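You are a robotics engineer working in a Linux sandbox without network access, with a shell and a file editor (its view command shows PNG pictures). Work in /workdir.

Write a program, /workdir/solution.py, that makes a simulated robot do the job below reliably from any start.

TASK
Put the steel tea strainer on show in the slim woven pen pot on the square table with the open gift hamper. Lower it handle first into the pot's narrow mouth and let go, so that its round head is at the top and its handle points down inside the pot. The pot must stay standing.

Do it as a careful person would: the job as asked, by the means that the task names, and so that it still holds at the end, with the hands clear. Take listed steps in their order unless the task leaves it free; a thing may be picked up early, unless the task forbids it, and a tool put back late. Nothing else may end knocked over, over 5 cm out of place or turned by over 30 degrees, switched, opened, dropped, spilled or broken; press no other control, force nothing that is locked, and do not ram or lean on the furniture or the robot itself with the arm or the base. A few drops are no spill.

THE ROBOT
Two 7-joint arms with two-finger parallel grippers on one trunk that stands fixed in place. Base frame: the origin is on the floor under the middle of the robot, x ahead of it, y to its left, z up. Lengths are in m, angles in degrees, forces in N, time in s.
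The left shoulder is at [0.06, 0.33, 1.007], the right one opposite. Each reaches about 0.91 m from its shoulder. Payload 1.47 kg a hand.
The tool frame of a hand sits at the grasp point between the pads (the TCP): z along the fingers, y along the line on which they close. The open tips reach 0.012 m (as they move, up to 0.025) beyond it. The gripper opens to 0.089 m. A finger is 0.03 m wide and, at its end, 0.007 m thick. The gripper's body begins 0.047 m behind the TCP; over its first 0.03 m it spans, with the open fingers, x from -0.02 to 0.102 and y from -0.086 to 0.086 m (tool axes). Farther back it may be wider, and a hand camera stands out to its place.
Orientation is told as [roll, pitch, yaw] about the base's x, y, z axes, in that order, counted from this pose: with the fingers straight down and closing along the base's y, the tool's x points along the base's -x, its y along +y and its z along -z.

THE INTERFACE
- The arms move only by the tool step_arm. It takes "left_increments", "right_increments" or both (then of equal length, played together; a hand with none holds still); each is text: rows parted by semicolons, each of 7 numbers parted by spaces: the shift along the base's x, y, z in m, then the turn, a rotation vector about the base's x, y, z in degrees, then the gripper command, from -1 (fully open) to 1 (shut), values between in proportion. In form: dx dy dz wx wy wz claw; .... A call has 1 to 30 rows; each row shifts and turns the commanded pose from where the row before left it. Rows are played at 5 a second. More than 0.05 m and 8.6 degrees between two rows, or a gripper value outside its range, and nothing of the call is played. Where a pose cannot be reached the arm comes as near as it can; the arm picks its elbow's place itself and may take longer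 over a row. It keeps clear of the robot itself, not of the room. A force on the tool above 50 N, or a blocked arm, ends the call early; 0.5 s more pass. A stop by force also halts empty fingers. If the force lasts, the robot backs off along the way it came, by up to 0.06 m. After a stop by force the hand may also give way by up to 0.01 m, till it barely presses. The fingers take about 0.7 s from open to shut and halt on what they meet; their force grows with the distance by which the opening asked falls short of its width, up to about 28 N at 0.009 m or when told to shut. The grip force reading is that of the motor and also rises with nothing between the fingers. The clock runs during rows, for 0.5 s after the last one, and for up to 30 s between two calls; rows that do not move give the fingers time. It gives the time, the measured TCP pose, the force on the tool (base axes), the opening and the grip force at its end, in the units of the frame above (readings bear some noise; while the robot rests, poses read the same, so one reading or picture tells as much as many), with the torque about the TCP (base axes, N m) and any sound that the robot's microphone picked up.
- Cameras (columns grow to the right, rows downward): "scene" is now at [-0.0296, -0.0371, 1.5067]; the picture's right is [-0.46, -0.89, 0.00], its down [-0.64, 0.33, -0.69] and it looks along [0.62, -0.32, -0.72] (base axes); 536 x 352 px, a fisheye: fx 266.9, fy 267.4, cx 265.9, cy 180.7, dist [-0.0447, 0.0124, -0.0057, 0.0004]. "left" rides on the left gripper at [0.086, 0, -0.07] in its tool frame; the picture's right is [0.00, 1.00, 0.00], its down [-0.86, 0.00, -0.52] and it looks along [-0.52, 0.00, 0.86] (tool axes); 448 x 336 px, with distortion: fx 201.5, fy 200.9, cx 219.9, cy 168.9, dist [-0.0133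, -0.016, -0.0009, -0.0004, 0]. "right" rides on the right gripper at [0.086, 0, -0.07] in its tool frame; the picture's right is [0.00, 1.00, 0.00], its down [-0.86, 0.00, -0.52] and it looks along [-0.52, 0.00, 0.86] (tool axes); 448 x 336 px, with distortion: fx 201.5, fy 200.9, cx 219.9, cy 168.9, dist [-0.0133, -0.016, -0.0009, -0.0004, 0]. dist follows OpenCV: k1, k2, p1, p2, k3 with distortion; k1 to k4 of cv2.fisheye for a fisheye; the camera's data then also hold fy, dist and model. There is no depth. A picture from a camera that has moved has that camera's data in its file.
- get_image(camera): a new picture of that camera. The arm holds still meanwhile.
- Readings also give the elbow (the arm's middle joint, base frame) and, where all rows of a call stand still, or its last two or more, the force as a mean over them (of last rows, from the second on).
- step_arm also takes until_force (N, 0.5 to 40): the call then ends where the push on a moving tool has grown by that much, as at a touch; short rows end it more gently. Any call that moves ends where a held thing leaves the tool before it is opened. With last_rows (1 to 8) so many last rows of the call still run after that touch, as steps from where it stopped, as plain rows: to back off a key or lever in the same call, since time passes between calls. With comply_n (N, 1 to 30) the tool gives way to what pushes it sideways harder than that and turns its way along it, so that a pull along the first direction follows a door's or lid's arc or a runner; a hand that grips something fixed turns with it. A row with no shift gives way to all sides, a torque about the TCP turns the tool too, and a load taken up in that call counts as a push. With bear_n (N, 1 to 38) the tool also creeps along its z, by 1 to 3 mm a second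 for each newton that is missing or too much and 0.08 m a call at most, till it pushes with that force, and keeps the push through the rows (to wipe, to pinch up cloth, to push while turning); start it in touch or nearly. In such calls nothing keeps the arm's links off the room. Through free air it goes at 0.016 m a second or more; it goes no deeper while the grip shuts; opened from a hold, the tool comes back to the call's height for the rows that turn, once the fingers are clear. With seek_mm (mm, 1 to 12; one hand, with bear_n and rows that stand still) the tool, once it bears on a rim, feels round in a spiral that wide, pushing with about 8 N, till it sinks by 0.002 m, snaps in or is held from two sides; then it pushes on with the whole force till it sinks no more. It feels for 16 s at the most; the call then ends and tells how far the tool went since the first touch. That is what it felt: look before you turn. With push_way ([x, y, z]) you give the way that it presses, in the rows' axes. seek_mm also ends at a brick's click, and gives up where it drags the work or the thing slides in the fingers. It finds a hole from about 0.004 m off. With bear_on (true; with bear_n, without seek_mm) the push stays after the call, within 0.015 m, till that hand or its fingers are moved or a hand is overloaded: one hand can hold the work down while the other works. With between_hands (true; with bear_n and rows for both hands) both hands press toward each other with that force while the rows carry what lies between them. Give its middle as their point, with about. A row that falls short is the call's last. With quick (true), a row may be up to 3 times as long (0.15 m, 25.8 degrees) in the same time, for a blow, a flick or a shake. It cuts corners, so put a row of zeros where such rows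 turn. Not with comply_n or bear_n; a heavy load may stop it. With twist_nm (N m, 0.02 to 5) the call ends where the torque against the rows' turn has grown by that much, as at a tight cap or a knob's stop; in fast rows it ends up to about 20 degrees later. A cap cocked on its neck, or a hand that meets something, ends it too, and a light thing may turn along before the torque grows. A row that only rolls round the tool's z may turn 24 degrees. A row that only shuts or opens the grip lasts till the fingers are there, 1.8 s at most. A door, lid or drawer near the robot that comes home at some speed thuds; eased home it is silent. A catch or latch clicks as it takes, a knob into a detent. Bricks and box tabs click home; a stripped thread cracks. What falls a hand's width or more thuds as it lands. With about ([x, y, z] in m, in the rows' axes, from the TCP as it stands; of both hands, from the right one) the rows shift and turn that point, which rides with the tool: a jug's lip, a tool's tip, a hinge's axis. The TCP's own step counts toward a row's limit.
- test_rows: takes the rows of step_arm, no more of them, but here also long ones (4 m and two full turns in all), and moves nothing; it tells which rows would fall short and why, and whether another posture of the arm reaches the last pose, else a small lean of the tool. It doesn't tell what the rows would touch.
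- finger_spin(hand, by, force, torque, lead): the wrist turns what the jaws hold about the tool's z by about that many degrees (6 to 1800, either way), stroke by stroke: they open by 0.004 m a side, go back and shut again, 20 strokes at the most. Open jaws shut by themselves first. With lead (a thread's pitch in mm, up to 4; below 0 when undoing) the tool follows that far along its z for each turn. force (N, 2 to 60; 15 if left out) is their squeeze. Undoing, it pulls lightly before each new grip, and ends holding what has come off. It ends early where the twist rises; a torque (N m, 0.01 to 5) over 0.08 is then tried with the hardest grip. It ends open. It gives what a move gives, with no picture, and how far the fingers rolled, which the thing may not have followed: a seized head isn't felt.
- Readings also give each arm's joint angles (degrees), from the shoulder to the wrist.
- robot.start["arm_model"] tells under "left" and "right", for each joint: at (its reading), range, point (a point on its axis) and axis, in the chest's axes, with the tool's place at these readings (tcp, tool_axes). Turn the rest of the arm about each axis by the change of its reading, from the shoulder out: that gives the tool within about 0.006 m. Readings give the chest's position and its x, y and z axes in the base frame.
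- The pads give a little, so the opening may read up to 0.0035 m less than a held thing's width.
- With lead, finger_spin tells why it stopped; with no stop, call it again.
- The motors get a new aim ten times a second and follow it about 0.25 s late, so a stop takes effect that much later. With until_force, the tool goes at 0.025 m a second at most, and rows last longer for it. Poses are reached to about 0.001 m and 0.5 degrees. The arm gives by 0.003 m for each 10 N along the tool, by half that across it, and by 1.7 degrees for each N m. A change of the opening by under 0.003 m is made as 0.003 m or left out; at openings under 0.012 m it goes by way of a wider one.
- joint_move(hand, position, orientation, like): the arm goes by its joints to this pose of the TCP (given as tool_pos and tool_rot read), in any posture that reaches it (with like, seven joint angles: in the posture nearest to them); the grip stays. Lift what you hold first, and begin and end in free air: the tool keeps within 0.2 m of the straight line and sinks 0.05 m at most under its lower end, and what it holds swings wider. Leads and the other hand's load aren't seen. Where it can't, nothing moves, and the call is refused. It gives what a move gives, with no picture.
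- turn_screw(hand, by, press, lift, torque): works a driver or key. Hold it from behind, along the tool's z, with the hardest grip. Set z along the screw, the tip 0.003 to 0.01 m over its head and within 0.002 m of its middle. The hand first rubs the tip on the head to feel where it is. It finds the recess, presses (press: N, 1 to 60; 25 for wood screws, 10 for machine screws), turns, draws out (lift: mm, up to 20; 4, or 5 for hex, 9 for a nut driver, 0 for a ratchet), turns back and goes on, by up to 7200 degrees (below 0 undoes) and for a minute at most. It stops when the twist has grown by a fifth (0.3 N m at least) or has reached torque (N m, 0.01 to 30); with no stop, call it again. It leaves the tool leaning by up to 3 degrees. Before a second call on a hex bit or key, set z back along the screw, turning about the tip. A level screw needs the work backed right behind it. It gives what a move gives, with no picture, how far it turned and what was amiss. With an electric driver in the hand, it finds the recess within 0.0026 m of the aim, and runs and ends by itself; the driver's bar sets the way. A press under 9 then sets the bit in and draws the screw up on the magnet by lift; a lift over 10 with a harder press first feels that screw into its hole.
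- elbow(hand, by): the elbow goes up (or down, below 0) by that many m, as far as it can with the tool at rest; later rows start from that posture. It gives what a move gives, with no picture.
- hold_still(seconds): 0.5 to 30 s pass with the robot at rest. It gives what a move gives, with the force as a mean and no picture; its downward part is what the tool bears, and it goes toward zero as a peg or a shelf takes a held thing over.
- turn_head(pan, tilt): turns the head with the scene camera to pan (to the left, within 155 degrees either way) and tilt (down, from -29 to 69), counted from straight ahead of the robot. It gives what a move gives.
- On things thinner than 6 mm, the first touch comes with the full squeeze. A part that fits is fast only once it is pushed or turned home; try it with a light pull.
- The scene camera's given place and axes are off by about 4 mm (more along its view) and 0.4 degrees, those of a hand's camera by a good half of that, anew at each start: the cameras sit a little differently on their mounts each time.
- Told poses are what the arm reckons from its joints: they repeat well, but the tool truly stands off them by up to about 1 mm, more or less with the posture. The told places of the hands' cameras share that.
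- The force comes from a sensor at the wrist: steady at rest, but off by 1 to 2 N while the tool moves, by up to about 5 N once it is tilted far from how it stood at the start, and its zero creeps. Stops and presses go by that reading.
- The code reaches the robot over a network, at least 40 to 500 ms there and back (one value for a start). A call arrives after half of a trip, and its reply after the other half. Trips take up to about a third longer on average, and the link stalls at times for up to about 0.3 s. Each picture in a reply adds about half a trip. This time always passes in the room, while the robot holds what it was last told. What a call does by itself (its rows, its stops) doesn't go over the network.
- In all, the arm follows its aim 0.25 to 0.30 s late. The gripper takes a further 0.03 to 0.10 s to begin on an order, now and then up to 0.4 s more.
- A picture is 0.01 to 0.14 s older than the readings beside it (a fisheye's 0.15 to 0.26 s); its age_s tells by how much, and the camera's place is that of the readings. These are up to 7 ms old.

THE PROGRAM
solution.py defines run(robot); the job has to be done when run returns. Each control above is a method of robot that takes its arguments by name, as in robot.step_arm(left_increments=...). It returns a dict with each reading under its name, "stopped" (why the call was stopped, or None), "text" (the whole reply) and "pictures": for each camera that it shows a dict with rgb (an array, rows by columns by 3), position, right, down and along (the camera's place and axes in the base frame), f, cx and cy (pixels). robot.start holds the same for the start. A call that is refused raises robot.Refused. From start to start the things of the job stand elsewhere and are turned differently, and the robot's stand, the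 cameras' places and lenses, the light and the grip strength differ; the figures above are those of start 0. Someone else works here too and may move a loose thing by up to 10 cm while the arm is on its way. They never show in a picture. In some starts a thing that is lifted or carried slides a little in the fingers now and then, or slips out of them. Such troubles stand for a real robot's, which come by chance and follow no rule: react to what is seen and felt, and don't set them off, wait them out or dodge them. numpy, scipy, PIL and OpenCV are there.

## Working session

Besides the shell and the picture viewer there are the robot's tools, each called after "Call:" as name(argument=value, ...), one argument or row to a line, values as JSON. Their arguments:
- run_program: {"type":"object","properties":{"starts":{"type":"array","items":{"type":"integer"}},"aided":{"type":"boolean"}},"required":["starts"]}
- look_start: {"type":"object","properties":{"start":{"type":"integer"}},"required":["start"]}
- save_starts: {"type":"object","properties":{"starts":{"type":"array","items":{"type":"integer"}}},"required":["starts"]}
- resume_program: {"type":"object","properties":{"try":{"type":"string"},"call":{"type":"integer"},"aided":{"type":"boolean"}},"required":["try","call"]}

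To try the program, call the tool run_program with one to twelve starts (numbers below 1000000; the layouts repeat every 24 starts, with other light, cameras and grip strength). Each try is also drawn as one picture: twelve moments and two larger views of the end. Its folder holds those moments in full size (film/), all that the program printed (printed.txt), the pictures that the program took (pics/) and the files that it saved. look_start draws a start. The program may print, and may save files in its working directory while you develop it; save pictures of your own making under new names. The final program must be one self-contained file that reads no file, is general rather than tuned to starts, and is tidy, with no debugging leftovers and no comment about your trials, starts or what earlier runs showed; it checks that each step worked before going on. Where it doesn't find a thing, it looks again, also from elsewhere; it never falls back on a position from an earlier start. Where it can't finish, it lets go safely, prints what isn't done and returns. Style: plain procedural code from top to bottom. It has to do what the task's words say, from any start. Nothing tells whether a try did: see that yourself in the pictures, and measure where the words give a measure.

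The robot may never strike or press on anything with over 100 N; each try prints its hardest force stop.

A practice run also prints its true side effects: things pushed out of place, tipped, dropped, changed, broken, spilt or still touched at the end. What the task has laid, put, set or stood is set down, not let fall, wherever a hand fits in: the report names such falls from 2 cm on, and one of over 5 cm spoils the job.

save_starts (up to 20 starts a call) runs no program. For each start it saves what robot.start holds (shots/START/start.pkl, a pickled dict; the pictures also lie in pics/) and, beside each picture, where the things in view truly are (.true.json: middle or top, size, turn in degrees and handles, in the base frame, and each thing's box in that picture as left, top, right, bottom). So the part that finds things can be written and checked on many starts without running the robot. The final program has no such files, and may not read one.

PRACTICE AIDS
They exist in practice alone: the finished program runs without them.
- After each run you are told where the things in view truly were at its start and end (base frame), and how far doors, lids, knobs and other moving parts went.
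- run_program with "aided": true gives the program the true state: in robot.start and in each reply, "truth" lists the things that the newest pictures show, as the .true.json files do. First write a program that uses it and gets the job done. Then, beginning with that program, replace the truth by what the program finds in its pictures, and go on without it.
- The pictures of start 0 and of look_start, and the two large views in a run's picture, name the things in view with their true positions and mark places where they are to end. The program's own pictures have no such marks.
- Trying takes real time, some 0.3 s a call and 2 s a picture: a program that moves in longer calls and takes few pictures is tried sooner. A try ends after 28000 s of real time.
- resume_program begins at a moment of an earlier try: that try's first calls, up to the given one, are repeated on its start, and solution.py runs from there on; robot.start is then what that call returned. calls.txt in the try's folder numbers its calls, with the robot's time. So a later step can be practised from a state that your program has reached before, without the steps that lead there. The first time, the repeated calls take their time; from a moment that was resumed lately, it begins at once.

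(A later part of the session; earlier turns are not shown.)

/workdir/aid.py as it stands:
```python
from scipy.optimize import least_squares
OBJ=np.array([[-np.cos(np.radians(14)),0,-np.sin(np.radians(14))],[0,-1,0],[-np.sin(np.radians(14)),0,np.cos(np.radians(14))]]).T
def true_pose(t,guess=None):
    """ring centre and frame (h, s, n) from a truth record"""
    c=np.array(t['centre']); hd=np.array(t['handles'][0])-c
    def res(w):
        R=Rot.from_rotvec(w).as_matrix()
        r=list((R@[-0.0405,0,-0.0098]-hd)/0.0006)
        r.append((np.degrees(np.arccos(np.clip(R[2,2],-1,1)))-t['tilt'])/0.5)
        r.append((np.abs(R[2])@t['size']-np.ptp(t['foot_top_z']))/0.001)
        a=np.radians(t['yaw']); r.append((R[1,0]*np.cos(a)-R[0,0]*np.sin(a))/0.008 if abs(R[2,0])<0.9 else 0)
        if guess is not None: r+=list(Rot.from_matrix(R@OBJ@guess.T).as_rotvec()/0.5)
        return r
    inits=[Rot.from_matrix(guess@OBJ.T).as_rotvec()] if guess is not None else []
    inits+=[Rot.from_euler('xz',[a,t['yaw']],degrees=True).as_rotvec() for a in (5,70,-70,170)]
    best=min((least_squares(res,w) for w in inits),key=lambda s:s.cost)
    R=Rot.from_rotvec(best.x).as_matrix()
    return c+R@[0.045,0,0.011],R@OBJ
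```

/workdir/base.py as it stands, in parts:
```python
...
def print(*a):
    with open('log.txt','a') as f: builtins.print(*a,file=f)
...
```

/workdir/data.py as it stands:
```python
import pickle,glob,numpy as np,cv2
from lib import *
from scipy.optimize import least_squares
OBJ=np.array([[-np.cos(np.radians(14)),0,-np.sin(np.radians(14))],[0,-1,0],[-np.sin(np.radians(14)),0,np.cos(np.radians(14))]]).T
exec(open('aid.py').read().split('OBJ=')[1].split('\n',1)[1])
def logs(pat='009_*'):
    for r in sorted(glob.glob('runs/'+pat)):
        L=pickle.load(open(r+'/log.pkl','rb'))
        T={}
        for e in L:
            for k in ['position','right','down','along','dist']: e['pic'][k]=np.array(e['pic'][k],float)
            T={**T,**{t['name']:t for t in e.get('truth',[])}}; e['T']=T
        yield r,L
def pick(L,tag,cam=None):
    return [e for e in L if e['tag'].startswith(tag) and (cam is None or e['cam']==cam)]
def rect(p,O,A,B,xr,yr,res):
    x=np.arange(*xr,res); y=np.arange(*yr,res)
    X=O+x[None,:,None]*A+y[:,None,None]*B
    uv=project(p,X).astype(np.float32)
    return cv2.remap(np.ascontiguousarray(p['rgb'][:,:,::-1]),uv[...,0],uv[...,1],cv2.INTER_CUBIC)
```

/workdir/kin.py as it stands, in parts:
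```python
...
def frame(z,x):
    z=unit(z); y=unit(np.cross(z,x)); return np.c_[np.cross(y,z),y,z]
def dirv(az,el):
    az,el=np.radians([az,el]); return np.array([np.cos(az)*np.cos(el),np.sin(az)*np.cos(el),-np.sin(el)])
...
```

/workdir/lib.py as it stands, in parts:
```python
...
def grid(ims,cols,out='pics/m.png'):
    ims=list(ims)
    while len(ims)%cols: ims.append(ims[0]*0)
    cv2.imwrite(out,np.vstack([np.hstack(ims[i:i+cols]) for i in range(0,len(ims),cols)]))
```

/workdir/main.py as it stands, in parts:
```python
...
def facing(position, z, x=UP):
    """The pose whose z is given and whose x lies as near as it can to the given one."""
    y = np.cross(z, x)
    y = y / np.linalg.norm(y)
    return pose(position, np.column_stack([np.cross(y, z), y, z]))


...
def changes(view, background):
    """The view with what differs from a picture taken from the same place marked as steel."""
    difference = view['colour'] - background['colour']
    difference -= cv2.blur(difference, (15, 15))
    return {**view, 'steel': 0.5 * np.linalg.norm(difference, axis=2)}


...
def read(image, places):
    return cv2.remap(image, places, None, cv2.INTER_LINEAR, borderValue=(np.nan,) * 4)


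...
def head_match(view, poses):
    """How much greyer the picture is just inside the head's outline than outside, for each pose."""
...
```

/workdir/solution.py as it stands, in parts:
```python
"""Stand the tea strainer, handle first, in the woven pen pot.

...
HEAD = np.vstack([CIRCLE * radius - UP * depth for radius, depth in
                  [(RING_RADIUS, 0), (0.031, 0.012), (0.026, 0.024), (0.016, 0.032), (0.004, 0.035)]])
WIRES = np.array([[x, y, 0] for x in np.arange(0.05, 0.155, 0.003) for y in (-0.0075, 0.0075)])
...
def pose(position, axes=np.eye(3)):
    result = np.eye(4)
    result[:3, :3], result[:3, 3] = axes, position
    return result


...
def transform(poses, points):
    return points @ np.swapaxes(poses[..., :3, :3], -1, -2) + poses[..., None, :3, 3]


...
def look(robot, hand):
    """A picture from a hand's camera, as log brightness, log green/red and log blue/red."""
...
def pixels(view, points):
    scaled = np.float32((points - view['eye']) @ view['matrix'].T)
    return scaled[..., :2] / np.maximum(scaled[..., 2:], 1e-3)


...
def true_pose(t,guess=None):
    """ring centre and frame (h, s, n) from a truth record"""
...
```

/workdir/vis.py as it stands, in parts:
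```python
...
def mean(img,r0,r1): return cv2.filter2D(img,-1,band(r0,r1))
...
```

```bash
cd /workdir && cut -c1-170 runs/010_start5/log.txt; echo; grep -v '^  [lr] ' runs/010_start9/log.txt | cut -c1-150
```

```text
posture left 51 [-52.  -3.  66. 130.  27.  13. -29.]
  l 3.4 [0.6202, 0.1997, 1.0] [-39, -2, 53, 130, 24, 12, -28] 0.0888 [-0.4, -0.7, 0.5] 
posture right 51 [-52.  -3.  66. 130.  27.  13. -29.]
  r 7.0 [0.6197, -0.2006, 0.9996] [-48, -2, 62, 130, 26, 12, -29] 0.0888 [-0.6, 0.4, -0.7] 
  l 8.3 [0.6203, 0.1999, 1.0002] [-39, -2, 53, 130, 25, 12, -28] 0.0888 [-0.5, -0.6, 0.5] 
  r 10.3 [0.6205, -0.2001, 1.0007] [-48, -2, 62, 130, 25, 12, -29] 0.0888 [-0.6, 0.3, -0.5] 
  l 12.6 [0.6196, 0.2704, 0.9998] [-39, -4, 45, 130, 41, 17, -49] 0.0888 [-0.3, -0.7, 0.5] 
  r 15.0 [0.6201, -0.2699, 0.9999] [-47, -4, 53, 130, 42, 18, -49] 0.0888 [-0.2, 0.0, -0.6] 
  l 17.6 [0.69, 0.2304, 1.0003] [-29, 13, 38, 117, 4, 14, -18] 0.0888 [-0.5, -0.5, 0.8] 
  r 20.1 [0.6895, -0.2302, 0.9999] [-34, 14, 44, 117, 0, 14, -14] 0.0888 [-0.1, -0.2, -0.4] 
POT survey 0.56 [ 0.769 -0.14   0.748] err [0. 0. 3.]
FIT survey 0.85 [0.692 0.021 0.659] [ 0.69  0.68 -0.24] 0.67 0.57 err ring [-1 -2 -2] tip [-1 -3 -2]
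posture left 26 [-80.  18.  92. 129. -38.  15.  19.]
  l 33.2 [0.6196, 0.2001, 0.9994] [-80, 18, 92, 129, -38, 14, 20] 0.0888 [-0.4, -0.5, 0.5] 
posture right 29 [-40.  -2.  54. 130.  24.  12. -28.]
  r 35.2 [0.6195, -0.1991, 0.9995] [-40, -2, 54, 130, 24, 12, -27] 0.0888 [-0.2, 0.5, -0.5] 
  l 38.7 [0.6723, 0.1236, 0.768] [-19, 47, 34, 111, -23, 1, 68] 0.0888 [0.0, -0.5, 0.7] 
FIT stop 0 [0.69  0.019 0.66 ] [ 0.69  0.68 -0.24] 0.65 0.75 err ring [-3 -2 -2] tip [-3 -3 -2]
FIT   all [0.691 0.018 0.661] [ 0.68  0.69 -0.24] 0.35 0.75 err ring [-3 -4 -1] tip [-3 -1 -1]
  l 42.0 [0.6892, 0.102, 0.71] [-18, 65, 34, 106, -27, -22, 62] 0.0888 [0.1, -0.6, 0.7] 
FIT stop 1 [0.687 0.017 0.662] [ 0.7   0.68 -0.24] 0.66 0.67 err ring [-7 -2 -1] tip [-7 -3 -1]
FIT   all [0.687 0.017 0.663] [ 0.69  0.68 -0.24] 0.15 0.60 err ring [-8 -2  0] tip [-8 -2  0]
  l 45.8 [0.7035, 0.0833, 0.6668] [-15, 74, 33, 96, -28, -19, 60] 0.0356 [0.2, -0.6, 0.7] 
FIT stop 2 [0.69  0.01  0.659] [ 0.74  0.63 -0.24] 0.41 0.40 err ring [-5  7 -3] tip [-5  5 -3]
FIT   all [0.696 0.005 0.662] [ 0.69  0.68 -0.24] 0.14 0.31 err ring [-4 -1  0] tip [-4  7  1]
  l 49.3 [0.7122, 0.0708, 0.6663] [-13, 75, 33, 93, -27, -18, 60] 0.0356 [0.3, -0.6, 0.7] 
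  l 51.6 [0.7336, 0.0511, 0.666] [-10, 78, 35, 86, -26, -14, 60] 0.0356 [0.2, -0.6, 0.9] 
  l 53.4 [0.7333, 0.051, 0.6676] [-10, 78, 35, 86, -26, -14, 60] 0.0028 [0.5, -0.3, 2.4] 
  l 55.2 [0.7329, 0.0516, 0.7261] [-11, 69, 36, 93, -23, -13, 62] 0.0028 [0.2, -0.8, 0.5] 
  l 59.5 [0.6834, 0.0305, 0.8048] [-31, 84, 67, 112, -3, -33, 103] 0.0028 [0.3, -0.8, 0.2] 
  r 62.3 [0.6283, -0.0451, 0.8851] [-42, 82, 77, 130, 3, -40, -84] 0.0888 [-1.0, 0.2, -1.2] 
FIT offer [0.695 0.008 0.854] [-0.11  0.11 -0.99] 0.57 err ring [ 0 -4 -5] tip [-2 20 -5]
  r 64.9 [0.6595, -0.035, 0.889] [-32, 54, 69, 117, 33, -16, -75] 0.0888 [-0.6, 0.1, -0.9] 
FIT offer [0.696 0.008 0.855] [-0.1   0.1  -0.99] 0.55 0.58 err ring [-1 -2 -4] tip [-3 15 -7]
  r 69.3 [0.6931, 0.0038, 0.8583] [-19, 58, 60, 105, 32, -15, -74] 0.0888 [-0.4, 0.1, -1.0] 
FIT offer [0.697 0.009 0.853] [-0.08  0.08 -0.99] 0.51 0.58 0.45 err ring [ 0 -3 -4] tip [-1 11 -3]
  r 71.4 [0.6934, 0.0057, 0.8564] [-18, 58, 59, 105, 32, -16, -74] 0.0888 [0.1, -0.2, -1.2] 
  r 73.2 [0.6928, 0.005, 0.8567] [-18, 58, 59, 105, 32, -16, -74] 0.066 [-2.0, 1.3, 1.0] 
  l 74.9 [0.6834, 0.0312, 0.8048] [-32, 85, 67, 112, -3, -33, 103] 0.04 [0.1, -0.9, 0.7] 
  l 76.8 [0.6298, 0.0842, 0.8324] [-45, 79, 68, 130, -3, -36, 103] 0.04 [0.4, -0.8, 0.5] 
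  r 78.8 [0.6933, 0.0049, 0.9569] [-15, 39, 53, 104, 43, -4, -70] 0.066 [-0.8, 0.3, -1.1] 
  r 81.5 [0.6487, -0.1735, 0.965] [-54, 35, 81, 130, 44, -21, -74] 0.066 [-0.5, 0.0, -1.5] 
  l 83.5 [0.6296, 0.0831, 0.9082] [-48, 67, 76, 133, 6, -33, 107] 0.04 [0.4, -0.8, 0.6] 
  l 87.8 [0.6434, -0.012, 0.894] [-15, 51, 47, 120, -14, -40, 59] 0.04 [0.2, -0.8, 0.5] 
POT close 0.64 [ 0.77  -0.142  0.742] err [ 1. -2. -3.]
  r 91.4 [0.7652, -0.1432, 0.9342] [-10, 44, 45, 96, 62, -28, -80] 0.066 [-1.1, 0.2, -1.2] 
  weave 0.89
FIT hold [ 0.775 -0.14   0.922] [ 0.04 -0.08 -1.  ] 0.24 0.50 0.55 err ring [8 1 1] tip [8 3 5]
  r 94.2 [0.7608, -0.1464, 0.9185] [-14, 46, 49, 98, 59, -29, -74] 0.066 [-0.8, 0.2, -0.9] 
  weave 0.92
FIT hold [ 0.771 -0.141  0.904] [ 0. -0. -1.] 0.27 0.48 0.53 err ring [10  2  3] tip [10  2  5]
  r 97.3 [0.7593, -0.147, 0.9072] [-14, 47, 50, 98, 56, -31, -72] 0.066 [-0.6, 0.4, -0.8] 
  weave 0.90
FIT hold [ 0.771 -0.14   0.892] [-0.01 -0.03 -1.  ] 0.18 0.54 0.31 err ring [12  6  3] tip [12 -1  3]
  r 101.5 [0.7589, -0.1512, 0.8652] [-20, 56, 55, 102, 40, -34, -66] 0.066 [-0.7, 0.1, -1.2] 
  weave 0.88
FIT hold [ 0.769 -0.143  0.856] [ 0.06 -0.09 -0.99] 0.22 0.37 0.58 err ring [6 4 3] tip [  4 -15   6]
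  r 107.8 [0.7597, -0.1492, 0.7723] [-16, 72, 54, 95, 33, -44, -58] 0.066 [-0.3, 0.1, -0.6] 
FIT down [ 0.77  -0.142  0.763] [ 0. -0. -1.]  err ring [5 4 3] tip [  4 -13   7] foot [0.624, 0.821]
  r 109.4 [0.7598, -0.1493, 0.7725] [-16, 72, 55, 95, 33, -44, -58] 0.0844 [-0.9, 0.1, -0.6] 
  r 111.5 [0.6787, -0.168, 0.849] [-30, 59, 65, 120, 38, -52, -55] 0.0844 [-0.7, 0.2, -0.6] 
FIT end [ 0.774 -0.146  0.762] [-0.05  0.09 -1.  ] 0.53 0.68 err ring [ 4 -1 -3] tip [ 3 -6  5]
  l 114.3 [0.6431, -0.0124, 0.894] [-15, 51, 47, 120, -14, -40, 59] 0.04 [0.3, -0.9, 0.5] 
  l 118.3 [0.5956, 0.0339, 0.917] [-25, 42, 50, 135, -18, -44, 64] 0.04 [0.4, -0.8, 0.6] 
  l 121.2 [0.5962, 0.0343, 0.9596] [-30, 35, 55, 136, -19, -39, 69] 0.04 [0.2, -0.8, 0.4] 
  r 122.5 [0.6789, -0.1678, 0.8488] [-30, 59, 65, 120, 38, -52, -55] 0.0844 [-0.8, 0.1, -0.8] 
  r 126.4 [0.6228, -0.1804, 0.8876] [-39, 51, 74, 134, 41, -55, -52] 0.0844 [-0.6, 0.4, -0.7] 
  r 130.5 [0.6229, -0.1804, 0.9608] [-46, 39, 84, 131, 57, -46, -59] 0.0844 [-0.8, 0.1, -0.8] 

posture left 51 [-17.  -1.  31. 130.  22.  12. -26.]
posture right 51 [-52.  -2.  66. 130.  27.  12. -29.]
POT survey 0.55 [ 0.868 -0.011  0.748] err [ 1. -1.  3.]
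FIT survey 0.92 [0.806 0.169 0.665] [ 0.69  0.68 -0.24] 0.69 0.44 err ring [ 0 -1  5] tip [ 0 -2  5]
posture left 26 [-11.  -1.  25. 130.  21.  12. -25.]
posture right 32 [-17.  -1.  31. 130.  22.  12. -26.]
FIT stop 0 [0.806 0.17  0.662] [ 0.69  0.68 -0.24] 0.69 0.82 err ring [1 0 1] tip [1 0 1]
FIT   all [0.805 0.171 0.663] [ 0.69  0.68 -0.24] 0.53 0.81 err ring [1 1 2] tip [1 1 2]
FIT stop 1 [0.814 0.177 0.663] [ 0.71  0.66 -0.24] 0.13 0.25 err ring [22 36  7] tip [21 24  7]
SETBACK the strainer is not where it was
posture left 51 [-44.  -2.  58. 130.  25.  12. -28.]
posture right 51 [-16.  -1.  30. 130.  22.  12. -26.]
POT survey 0.58 [ 0.868 -0.011  0.748] err [ 1. -1.  3.]
FIT survey 0.88 [0.828 0.136 0.662] [ 0.61  0.76 -0.24] 0.69 0.40 err ring [ 1 -1  1] tip [1 5 1]
posture left 27 [ -9.  -1.  23. 130.  21.  12. -25.]
posture right 33 [-17.  -1.  31. 130.  22.  12. -26.]
FIT stop 0 [0.825 0.139 0.662] [ 0.62  0.75 -0.24] 0.62 0.30 err ring [2 3 1] tip [2 7 1]
FIT   all [0.824 0.138 0.663] [ 0.68  0.7  -0.24] 0.58 0.51 err ring [0 3 2] tip [ 0 -3  3]
FIT stop 1 [0.826 0.141 0.66 ] [ 0.69  0.68 -0.24] 0.61 0.70 err ring [4 4 0] tip [ 4 -6  0]
FIT   all [0.825 0.14  0.662] [ 0.68  0.69 -0.24] 0.44 0.56 err ring [2 4 2] tip [ 2 -3  2]
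FIT stop 2 [0.825 0.14  0.66 ] [ 0.69  0.68 -0.24] 0.55 0.70 err ring [ 3  4 -1] tip [ 3 -6 -1]
FIT   all [0.824 0.138 0.661] [ 0.69  0.69 -0.24] 0.32 0.62 err ring [1 3 0] tip [ 0 -5  0]
FIT offer [0.811 0.103 0.868] [-0.13  0.13 -0.98] 0.69 err ring [-6  1 -4] tip [-6 14 -7]
FIT offer [0.814 0.105 0.869] [-0.13  0.13 -0.98] 0.51 0.64 err ring [-8 -1 -2] tip [-8 14  0]
FIT offer [0.815 0.106 0.868] [-0.13  0.13 -0.98] 0.51 0.63 0.48 err ring [-7  0  1] tip [-8 13 -2]
POT close 0.57 [ 0.866 -0.01   0.745] err [-1.  0.  0.]
  weave 0.96
FIT hold [ 0.866 -0.009  0.926] [ 0.05 -0.03 -1.  ] 0.46 0.65 0.78 err ring [ 2  1 -2] tip [2 0 2]
  weave 0.94
FIT hold [ 0.866 -0.01   0.902] [-0.01 -0.01 -1.  ] 0.34 0.65 0.52 err ring [10  1 -1] tip [10  0  2]
  weave 0.95
FIT hold [ 0.866 -0.011  0.897] [ 0.   -0.01 -1.  ] 0.37 0.61 0.59 err ring [ 8 -1 -1] tip [ 8 -1  2]
  weave 0.95
FIT hold [ 0.866 -0.01   0.858] [-0.    0.02 -1.  ] 0.43 0.53 0.39 err ring [ 5  0 -1] tip [ 5 -2  1]
FIT down [ 0.865 -0.01   0.765] [-0. -0. -1.]  err ring [ 5 -1 -2] tip [5 0 1] foot [0.628, 0.819]
FIT end [ 0.864 -0.011  0.769] [-0.02  0.02 -1.  ] 0.78 0.71 err ring [-2 -1  0] tip [-2 -3 -8]
```

```bash
cd /workdir && cut -c1-190 runs/010_start10/log.txt | sed -n '11,200p' | grep -v -E '0.0888 .*$' 
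```

```text
POT survey 0.67 [ 0.67  -0.125  0.748] err [0. 4. 3.]
FIT survey 0.80 [0.605 0.041 0.664] [ 0.69  0.68 -0.24] 0.61 0.74 err ring [2 2 4] tip [2 0 4]
posture left 28 [-78.  25.  92. 127. -52.  20.  29.]
posture right 31 [-78.  25.  92. 127. -52.  20.  29.]
FIT stop 0 [0.603 0.04  0.664] [ 0.69  0.68 -0.24] 0.71 0.83 err ring [0 2 3] tip [0 0 3]
FIT   all [0.604 0.041 0.663] [ 0.69  0.68 -0.24] 0.57 0.83 err ring [1 2 3] tip [1 1 3]
FIT stop 1 [0.609 0.043 0.666] [ 0.68  0.69 -0.24] 0.11 0.45 err ring [18 28  8] tip [18 21  8]
SETBACK the strainer is not where it was
posture left 29 [-76.  37.  94. 125. -67.  29.  38.]
posture right 39 [-78.  25.  92. 127. -51.  19.  28.]
POT survey 0.65 [ 0.67  -0.125  0.748] err [0. 4. 3.]
FIT survey 0.65 [0.617 0.012 0.665] [ 0.65  0.72 -0.24] 0.55 0.73 err ring [1 2 4] tip [1 0 5]
posture left 30 [-80.  18.  92. 129. -38.  15.  19.]
posture right 31 [-78.  25.  92. 127. -52.  20.  29.]
FIT stop 0 [0.615 0.011 0.664] [ 0.66  0.71 -0.24] 0.66 0.79 err ring [-1  3  2] tip [-1  0  3]
FIT   all [0.616 0.011 0.663] [ 0.66  0.71 -0.24] 0.47 0.77 err ring [0 3 2] tip [ 0 -1  2]
FIT stop 1 [0.615 0.011 0.664] [ 0.66  0.71 -0.24] 0.64 0.75 err ring [-1  2  3] tip [-1 -1  3]
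FIT   all [0.616 0.011 0.663] [ 0.66  0.71 -0.24] 0.40 0.72 err ring [0 2 2] tip [ 0 -2  2]
  l 86.6 [0.6292, 0.0786, 0.6666] [-5, 65, 21, 113, -24, -36, 69] 0.036 [0.5, 0.2, 0.1] 
FIT stop 2 [0.615 0.013 0.662] [ 0.69  0.68 -0.24] 0.66 0.71 err ring [1 4 1] tip [ 1 -5  1]
FIT   all [0.615 0.011 0.663] [ 0.67  0.71 -0.24] 0.36 0.70 err ring [0 3 2] tip [ 0 -2  2]
  l 88.5 [0.629, 0.0776, 0.6676] [-6, 65, 22, 113, -25, -36, 69] 0.036 [0.5, 0.1, -0.3] 
  l 90.5 [0.6513, 0.0578, 0.6658] [-4, 67, 23, 106, -23, -32, 69] 0.036 [0.5, 0.1, 0.1] 
  l 92.0 [0.6521, 0.0573, 0.6687] [-4, 67, 23, 107, -24, -32, 69] 0.0032 [1.0, -0.4, 2.5] 
  l 93.4 [0.6506, 0.0581, 0.7263] [-6, 57, 25, 113, -22, -29, 71] 0.0027 [0.5, 0.1, -0.2] 
  l 95.2 [0.6368, 0.0456, 0.7538] [-18, 61, 39, 118, -21, -31, 88] 0.0 [0.6, 0.0, -0.5] stopped in row 6 (left hand): the held thing left the tool; the commanded pose is now the 
SETBACK the left hand fell short (stopped in row 6 (left hand): the held thing left the tool; the commanded pose is now the measured one)
  l 96.6 [0.637, 0.0457, 0.7539] [-18, 61, 39, 118, -21, -31, 88] 0.036 [0.5, 0.1, -0.2] 
  l 100.2 [0.5978, 0.089, 0.7923] [-28, 51, 42, 132, -25, -32, 90] 0.036 [0.4, -0.1, -0.3] 
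  l 107.8 [0.598, 0.0888, 0.9609] [-55, 34, 73, 135, -26, -11, 103] 0.036 [0.6, -0.1, -0.2] 
posture left 29 [-76.  37.  94. 125. -67.  29.  38.]
  l 112.2 [0.6201, 0.2001, 0.9997] [-77, 35, 93, 125, -66, 27, 37] 0.036 [0.6, 0.0, 0.0] 
posture right 38 [-78.  25.  92. 127. -51.  19.  28.]
  l 113.3 [0.6202, 0.2, 1.0] [-76, 36, 94, 125, -65, 28, 36] 0.036 [0.4, -0.1, -0.2] 
  l 116.2 [0.6195, 0.27, 1.0005] [-86, 41, 96, 127, -64, 29, 27] 0.036 [0.5, -0.1, -0.1] 
  l 119.6 [0.6901, 0.2301, 0.9996] [-63, 42, 81, 112, -65, 31, 29] 0.036 [0.5, 0.1, 0.0] 
POT survey 0.65 [ 0.67  -0.125  0.748] err [0. 4. 3.]
FIT survey 0.76 [0.671 0.016 0.666] [ 0.35  0.91 -0.24] 0.37 0.34 err ring [ 3  9 -4] tip [  3   1 -11]
posture left 26 [ -3.  -1.  17. 130.  21.  12. -25.]
  l 134.7 [0.6197, 0.2001, 1.0001] [-12, -1, 26, 130, 21, 12, -25] 0.036 [0.4, 0.0, 0.1] 
posture right 34 [-78.  25.  92. 127. -52.  20.  29.]
FIT stop 0 [0.662 0.016 0.665] [ 0.41  0.88 -0.24] 0.48 0.50 err ring [ -1  10 -13] tip [ -1   0 -11]
FIT   all [0.661 0.016 0.664] [ 0.42  0.88 -0.24] 0.31 0.49 err ring [  0   8 -14] tip [  0  -2 -10]
FIT stop 1 [0.658 0.019 0.665] [ 0.43  0.87 -0.24] 0.45 0.52 err ring [  1  11 -18] tip [  0   0 -12]
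FIT   all [0.66  0.017 0.663] [ 0.43  0.87 -0.24] 0.24 0.43 err ring [  0   8 -16] tip [  0  -2 -10]
  l 144.2 [0.6534, 0.0856, 0.6677] [8, 64, 16, 111, 2, -42, 71] 0.0356 [0.8, 0.2, 0.0] 
FIT stop 2 [0.674 0.017 0.664] [ 0.43  0.87 -0.24] 0.48 0.87 err ring [ 5  8 -3] tip [ 5 -3  2]
SETBACK the strainer is not where it was
  l 145.7 [0.6533, 0.0856, 0.6679] [8, 63, 16, 111, 2, -42, 71] 0.0356 [0.8, 0.2, 0.0] 
  l 149.3 [0.6049, 0.1085, 0.7131] [6, 52, 16, 127, 2, -47, 73] 0.0356 [0.7, 0.1, -0.1] 
  l 160.1 [0.6049, 0.1089, 0.9601] [-13, 8, 34, 137, -3, -13, 87] 0.0356 [0.8, 0.2, -0.1] 
posture left 29 [-76.  37.  94. 125. -67.  29.  38.]
```

```bash
cd /workdir && cat > ev.py <<'E'
import pickle,glob,sys,types,numpy as np,cv2
import solution as S
from lib import grid
def load(pat):
    for r in sorted(glob.glob('runs/'+pat)):
        L=pickle.load(open(r+'/log.pkl','rb')); T={}
        for e in L:
            T={**T,**{t['name']:t for t in e.get('truth',[])}}; e['T']=T
        yield r[5:],L
def view(e):
    return S.look(types.SimpleNamespace(get_image=lambda camera:{'pictures':{camera:e['pic']}}),e['cam'])
def true(e,guess=None):
    H,F=S.true_pose(e['T']['tea strainer'],e['fit'][:3,:3] if guess is None and 'fit' in e else guess); return S.pose(H,F)
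MODEL=np.vstack([S.CIRCLE*0.035,S.WIRES[S.WIRES[:,0]<.139][::3],S.HEAD[108:144:3]])
def show(e,poses=(),size=(430,330),zoom=True,text='',v=None,img=None,gamma=0.75):
    v=v or view(e); p=e['pic']; K=np.array([[p['f'],0,p['cx']],[0,p['fy'],p['cy']],[0,0,1]])
    im=cv2.undistort(np.ascontiguousarray(p['rgb'][:,:,::-1]),K,np.array(p['dist'],float)) if img is None else img
    uvs=[S.pixels(v,S.transform(T,MODEL)) for T in poses]
    if zoom and uvs:
        lo,hi=uvs[0].min(0)-15,uvs[0].max(0)+15; k=min(size[0]/(hi-lo)[0],size[1]/(hi-lo)[1]); c=(lo+hi)/2
    else: k=min(size[0]/448,size[1]/336); c=np.array([224,168])
    M=np.array([[k,0,size[0]/2-k*c[0]],[0,k,size[1]/2-k*c[1]]],float); im=cv2.warpAffine(im,M,size,flags=cv2.INTER_CUBIC)
    im=(255*(im/255.)**gamma).astype(np.uint8)
    for uv,col in zip(uvs,[(0,255,0),(255,0,255),(255,255,0)]):
        for q in uv*k+M[:,2]: cv2.circle(im,(int(q[0]),int(q[1])),1,col,-1)
    cv2.putText(im,'%s %s %s'%(e['tag'],e['cam'],text),(3,12),0,0.45,(0,255,255),1); return im
E
cat > t.py <<'E'
from ev import *
np.set_printoptions(precision=4,suppress=True,linewidth=170)
ims=[]
for r,L in load('010*'):
    last=None
    for e in L:
        m=e['T'].get('oval woven mat',{}).get('centre')
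        if m and (last is None or np.linalg.norm(np.subtract(m,last))>0.001): print(r,e['tag'],e['t'],'mat',m); last=m
        if e['tag']=='offer':
            rel=np.linalg.inv(e['left'])@true(e); print('  left hold',rel[:3,3],rel[:3,0],'z at x=0: %.4f'%(rel[2,3]-rel[0,3]*rel[2,0]/rel[0,0]))
    if r.endswith('10'):
        print(L[-1]['T']['tea strainer'])
        ims+=[show(e,[e['fit']]) for e in L if e['tag'].startswith('stop') and e['t']>70 and e['cam']=='left']
    else: ims+=[show(e,[e['fit']]) for e in L if e['tag'].startswith('stop') and e['cam']=='left'][-3:]
grid(ims,3)
E
python t.py
```

```text
010_start10 pot survey 0.67 7.6 mat [0.626, 0.035, 0.623]
{'name': 'tea strainer', 'centre': [0.693, 0.051, 0.65], 'size': [0.184, 0.065, 0.047], 'yaw': -127.0, 'tilt': 77, 'foot_top_z': [0.602, 0.699], 'handles': [[0.709, 0.088, 0.643]]}
010_start5 pot survey 0.56 8.3 mat [0.713, 0.019, 0.623]
010_start5 stop 2 45.8 mat [0.72, 0.003, 0.623]
  left hold [-0.0527 -0.0021  0.0027] [ 0.9339 -0.0035  0.3576] z at x=0: 0.0229
  left hold [-0.0534 -0.003   0.0047] [0.9451 0.0026 0.3267] z at x=0: 0.0232
  left hold [-0.053  -0.0021  0.0037] [ 0.9418 -0.0036  0.3362] z at x=0: 0.0226
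010_start9 pot survey 0.55 7.6 mat [0.827, 0.166, 0.623]
  left hold [-0.0606 -0.0011  0.004 ] [0.9661 0.0104 0.2579] z at x=0: 0.0201
  left hold [-0.0593  0.0003  0.0032] [ 0.9634 -0.0049  0.2681] z at x=0: 0.0197
  left hold [-0.0597 -0.0011  0.0044] [0.9665 0.0106 0.2565] z at x=0: 0.0202
```

View /workdir/pics/m.png

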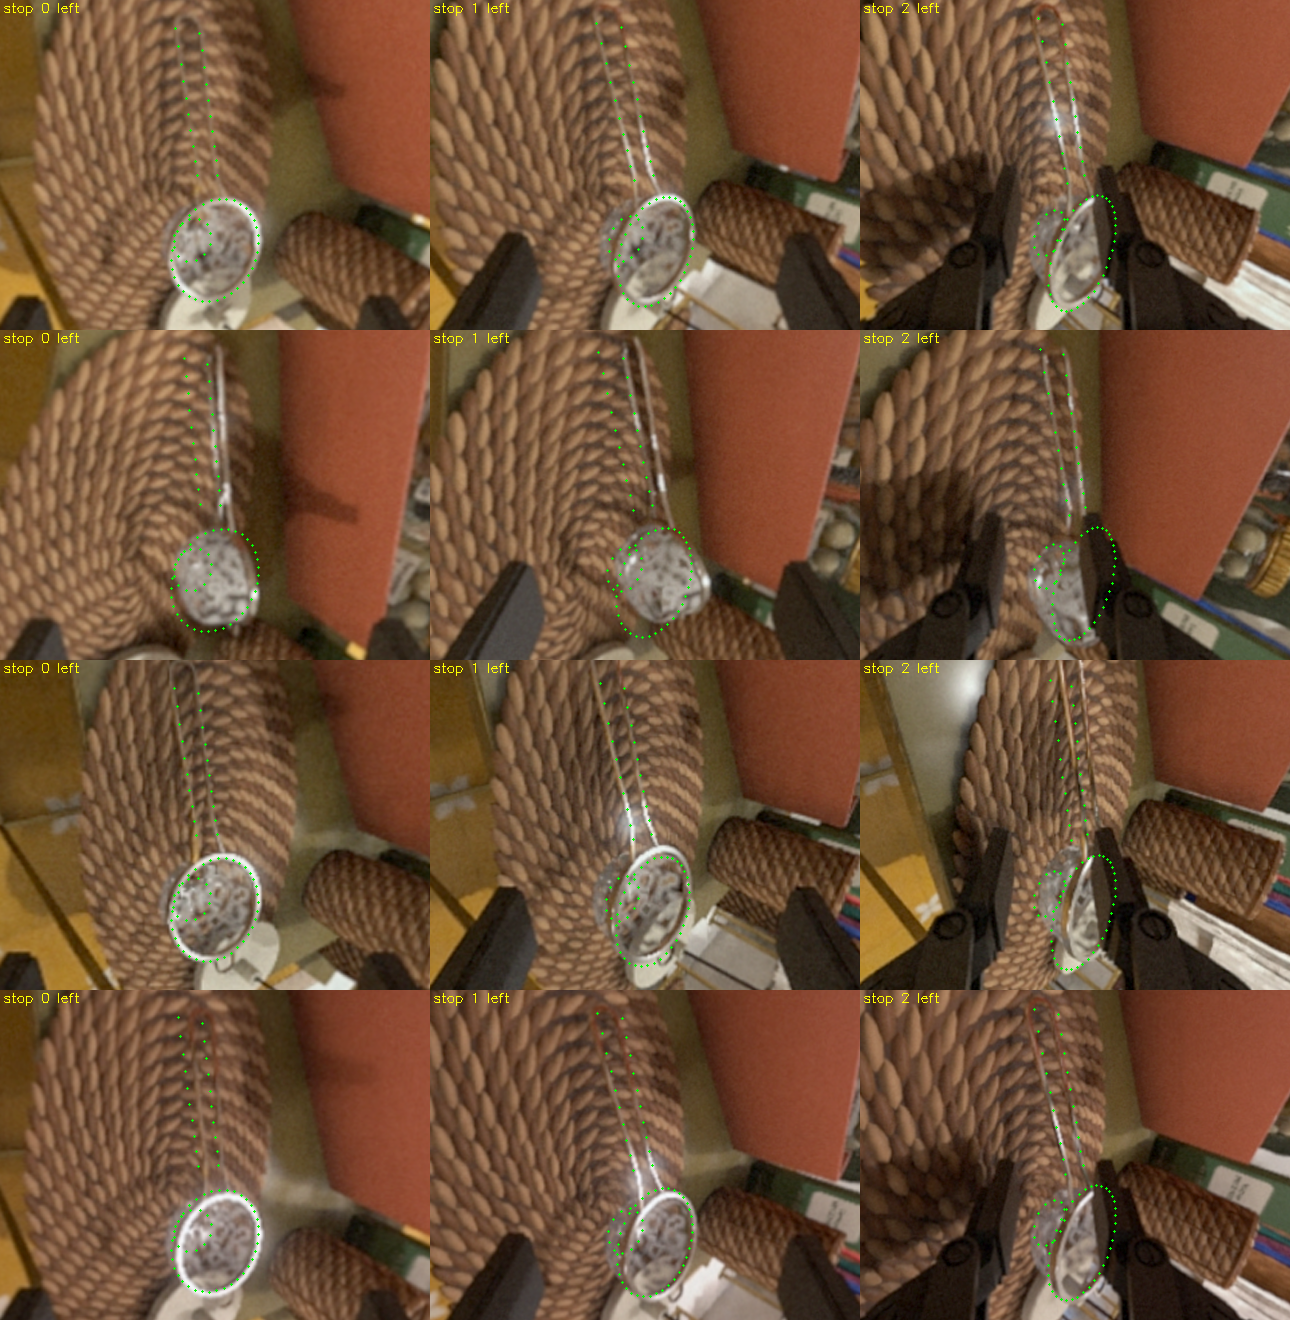

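```bash
cd /workdir && cat > t.py <<'E'
from ev import *
ims=[]
for r,L in load('010*'):
    if r.endswith('10'): continue
    A=[e for e in L if e['tag'].startswith('pot close')]; B=[e for e in L if e['tag']=='hold' and e['cam']=='left']
    a=view(A[0]); ims+=[show(A[0],zoom=False),show(A[1],zoom=False),show(B[0],zoom=False),show(B[-1],zoom=False)]
    for e,v in [(A[0],S.changes(a,view(B[0])))]+[(b,S.changes(view(b),a)) for b in (B[0],B[2],B[3])]:
        im=cv2.cvtColor(np.uint8(np.clip(v['steel']*1000,0,255)),cv2.COLOR_GRAY2BGR); T=e['right']@np.linalg.inv(B[0]['right'])@B[0]['fit']
        ims.append(show(e,[T],img=im,gamma=1))
grid(ims,4)
E
python t.py
```

```text
(no output)
```

View /workdir/pics/m.png

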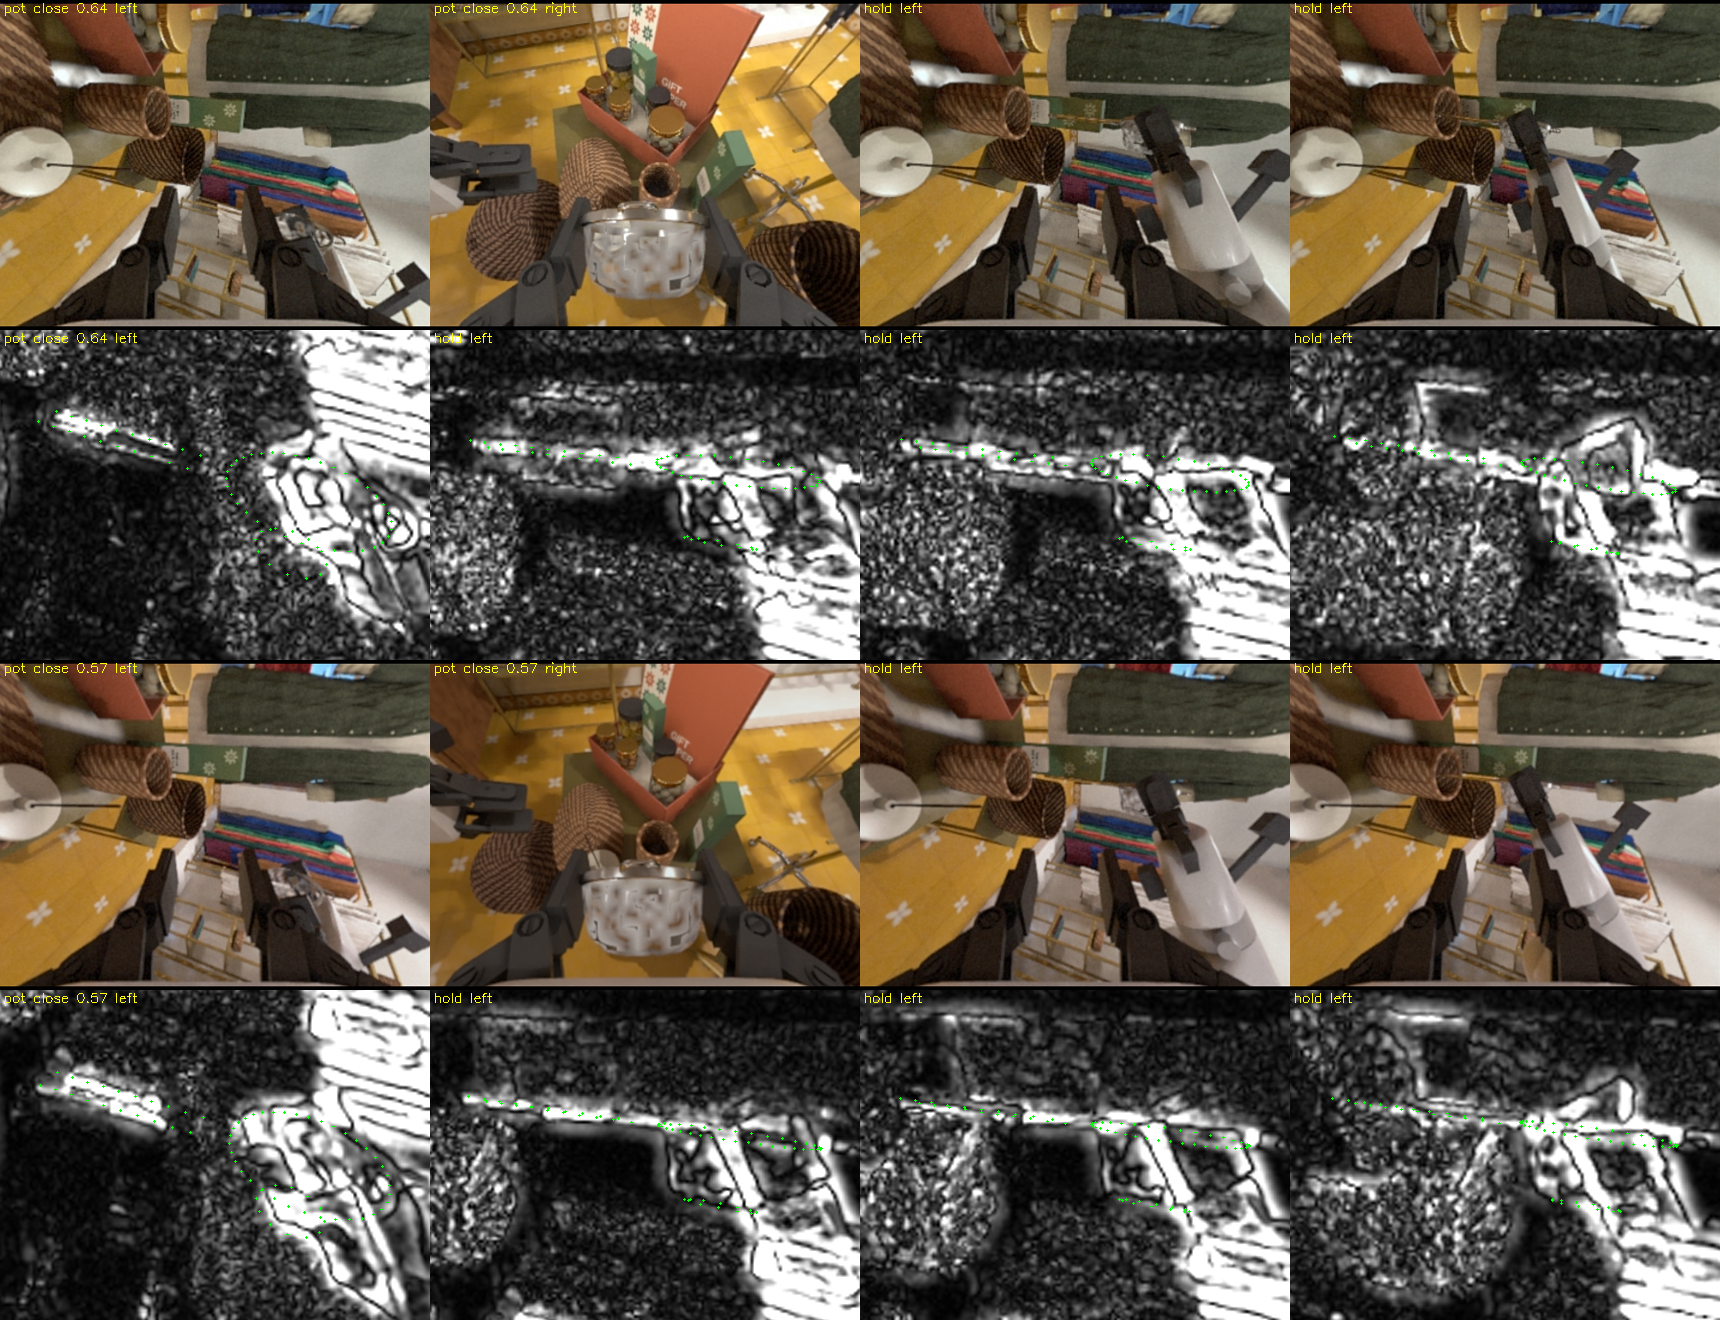

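```bash
cd /workdir && cat > t.py <<'E'
from ev import *
import data
from kin import frame,dirv
np.set_printoptions(precision=4,suppress=True,linewidth=170)
D={}
for r,L in data.logs():
    for tag in ['survey0','hover1','pre0.08','see','take0.07','take0.00']:
        if r[14:] in ('10','13','16','17') and tag[0] in 'st' and tag!='survey0': continue
        e=data.pick(L,tag)[-1]; held=tag in('see','take0.07','take0.00')
        H,F=S.true_pose(e['T']['tea strainer'],frame(dirv(45,0),[0,0,-1]) if held else None)
        if held: F=frame(e['left'][1][:,1]*np.sign(e['left'][1][:,1]@F[:,2]),F[:,0])
        D.setdefault(tag,[]).append((view(e),S.pose(H,F)))
g=np.array([(a,b) for a in np.arange(-4,4.1,1) for b in np.arange(-4,4.1,1)])*0.001
def score(tag,prof):
    S.HEAD=np.vstack([S.CIRCLE*r-S.UP*d for r,d in prof]); o=[]
    for v,T in D[tag]:
        ax=S.facing([0,0,0],(T[:3,3]-v['eye'])/np.linalg.norm(T[:3,3]-v['eye']),np.array([1,0.3,0]))[:3,:2]
        P=np.tile(T,(len(g),1,1)); P[:,:3,3]+=g@ax.T; o.append(S.head_match(v,P).max())
    return np.mean(o)
base=[(0.035,0),(0.031,0.012),(0.026,0.024),(0.016,0.032),(0.004,0.035)]
for R in (0.031,0.032,0.033,0.034,0.035,0.036):
    print(R,*['%s %.3f'%(t,score(t,[(R,0)]+[(min(r,R),d) for r,d in base[1:]])) for t in D])
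x=np.array([0.033,0.0,0.031,0.026,0.016,0.034])
f=lambda x:[(x[0],x[1]),(x[0],x[1]+0.003),(x[2],0.012),(x[3],0.024),(x[4],x[5])]
F=lambda x:sum(score(t,f(x)) for t in ['pre0.08','see','take0.07','take0.00'])
for it in range(2):
    for i in range(6):
        c=[x+np.eye(6)[i]*d for d in (-.004,-.002,-.001,0,.001,.002,.004)]; s=[F(k) for k in c]; x=c[int(np.argmax(s))]
    print(x,max(s),*['%s %.3f'%(t,score(t,f(x))) for t in D])
E
time python t.py
```

```text
0.031 survey0 0.651 hover1 0.341 pre0.08 0.348 see 0.383 take0.07 0.570 take0.00 0.413
0.032 survey0 0.670 hover1 0.375 pre0.08 0.331 see 0.434 take0.07 0.568 take0.00 0.427
0.033 survey0 0.684 hover1 0.386 pre0.08 0.322 see 0.500 take0.07 0.564 take0.00 0.432
0.034 survey0 0.693 hover1 0.449 pre0.08 0.333 see 0.582 take0.07 0.560 take0.00 0.430
0.035 survey0 0.694 hover1 0.621 pre0.08 0.369 see 0.638 take0.07 0.561 take0.00 0.416
0.036 survey0 0.679 hover1 0.682 pre0.08 0.388 see 0.668 take0.07 0.591 take0.00 0.411
[ 0.035 -0.004  0.032  0.028  0.012  0.032] 2.4010353 survey0 0.667 hover1 0.685 pre0.08 0.539 see 0.693 take0.07 0.674 take0.00 0.494
[ 0.035 -0.005  0.032  0.028  0.014  0.031] 2.433549 survey0 0.656 hover1 0.679 pre0.08 0.517 see 0.693 take0.07 0.689 take0.00 0.534
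real	0m11.548s
user	0m8.222s
sys	0m3.382s
```

```bash
cd /workdir && python - <<'E'
s=open('t.py').read()
s=s[:s.index('base=')]+'''
x=np.array([0.035,-0.005,0.035,-0.001,0.032,0.028,0.014,0.031,0.004,0.033])
f=lambda x:[(x[0],x[1]),(x[2],x[3]),(x[4],0.012),(x[5],0.022),(x[6],x[7]),(x[8],x[9])]
F=lambda x:sum(score(t,f(x)) for t in ['hover1','pre0.08','see','take0.07','take0.00'])
for it in range(2):
    for i in range(10):
        c=[x+np.eye(10)[i]*d for d in (0,-.004,-.002,-.001,.001,.002,.004)]; s=[F(k) for k in c]; x=c[int(np.argmax(s))]
    print(x,max(s),*['%s %.3f'%(t,score(t,f(x))) for t in D])
S.HEAD=np.vstack([S.CIRCLE*r-S.UP*d for r,d in f(x)]); MODEL=None
import ev; ims=[]
for t in ['pre0.08','take0.07','take0.00']:
  for v,T in D[t][:4]:
    ax=S.facing([0,0,0],(T[:3,3]-v['eye'])/np.linalg.norm(T[:3,3]-v['eye']),np.array([1,0.3,0]))[:3,:2]
    P=np.tile(T,(len(g),1,1)); P[:,:3,3]+=g@ax.T; T=P[S.head_match(v,P).argmax()]
    uv=S.pixels(v,S.transform(T,S.HEAD)); uv=cv2.convexHull(uv)[:,0]; c=uv.mean(0); k=350/(np.ptp(uv,axis=0).max()*1.3)
    col=v['colour']; r=col[...,0]-(col[...,1]+col[...,2])/3; im=np.uint8(np.clip(np.exp(np.dstack([r+col[...,2],r+col[...,1],r]))-8,0,255))
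    M=np.array([[k,0,175-k*c[0]],[0,k,175-k*c[1]]],float); im=cv2.warpAffine(im,M,(350,350),flags=cv2.INTER_CUBIC)
    for q in uv*k+M[:,2]: cv2.circle(im,(int(q[0]),int(q[1])),1,(0,255,0),-1)
    ims.append(im)
grid(ims,4)
'''
open('t.py','w').write(s)
E
python t.py
```

```text
[ 0.035 -0.005  0.035 -0.002  0.031  0.029  0.018  0.03   0.     0.029] 3.1258984 survey0 0.663 hover1 0.679 pre0.08 0.530 see 0.689 take0.07 0.681 take0.00 0.546
[ 0.035 -0.005  0.035 -0.002  0.031  0.029  0.02   0.03   0.     0.029] 3.1395195 survey0 0.663 hover1 0.679 pre0.08 0.530 see 0.693 take0.07 0.674 take0.00 0.562
```

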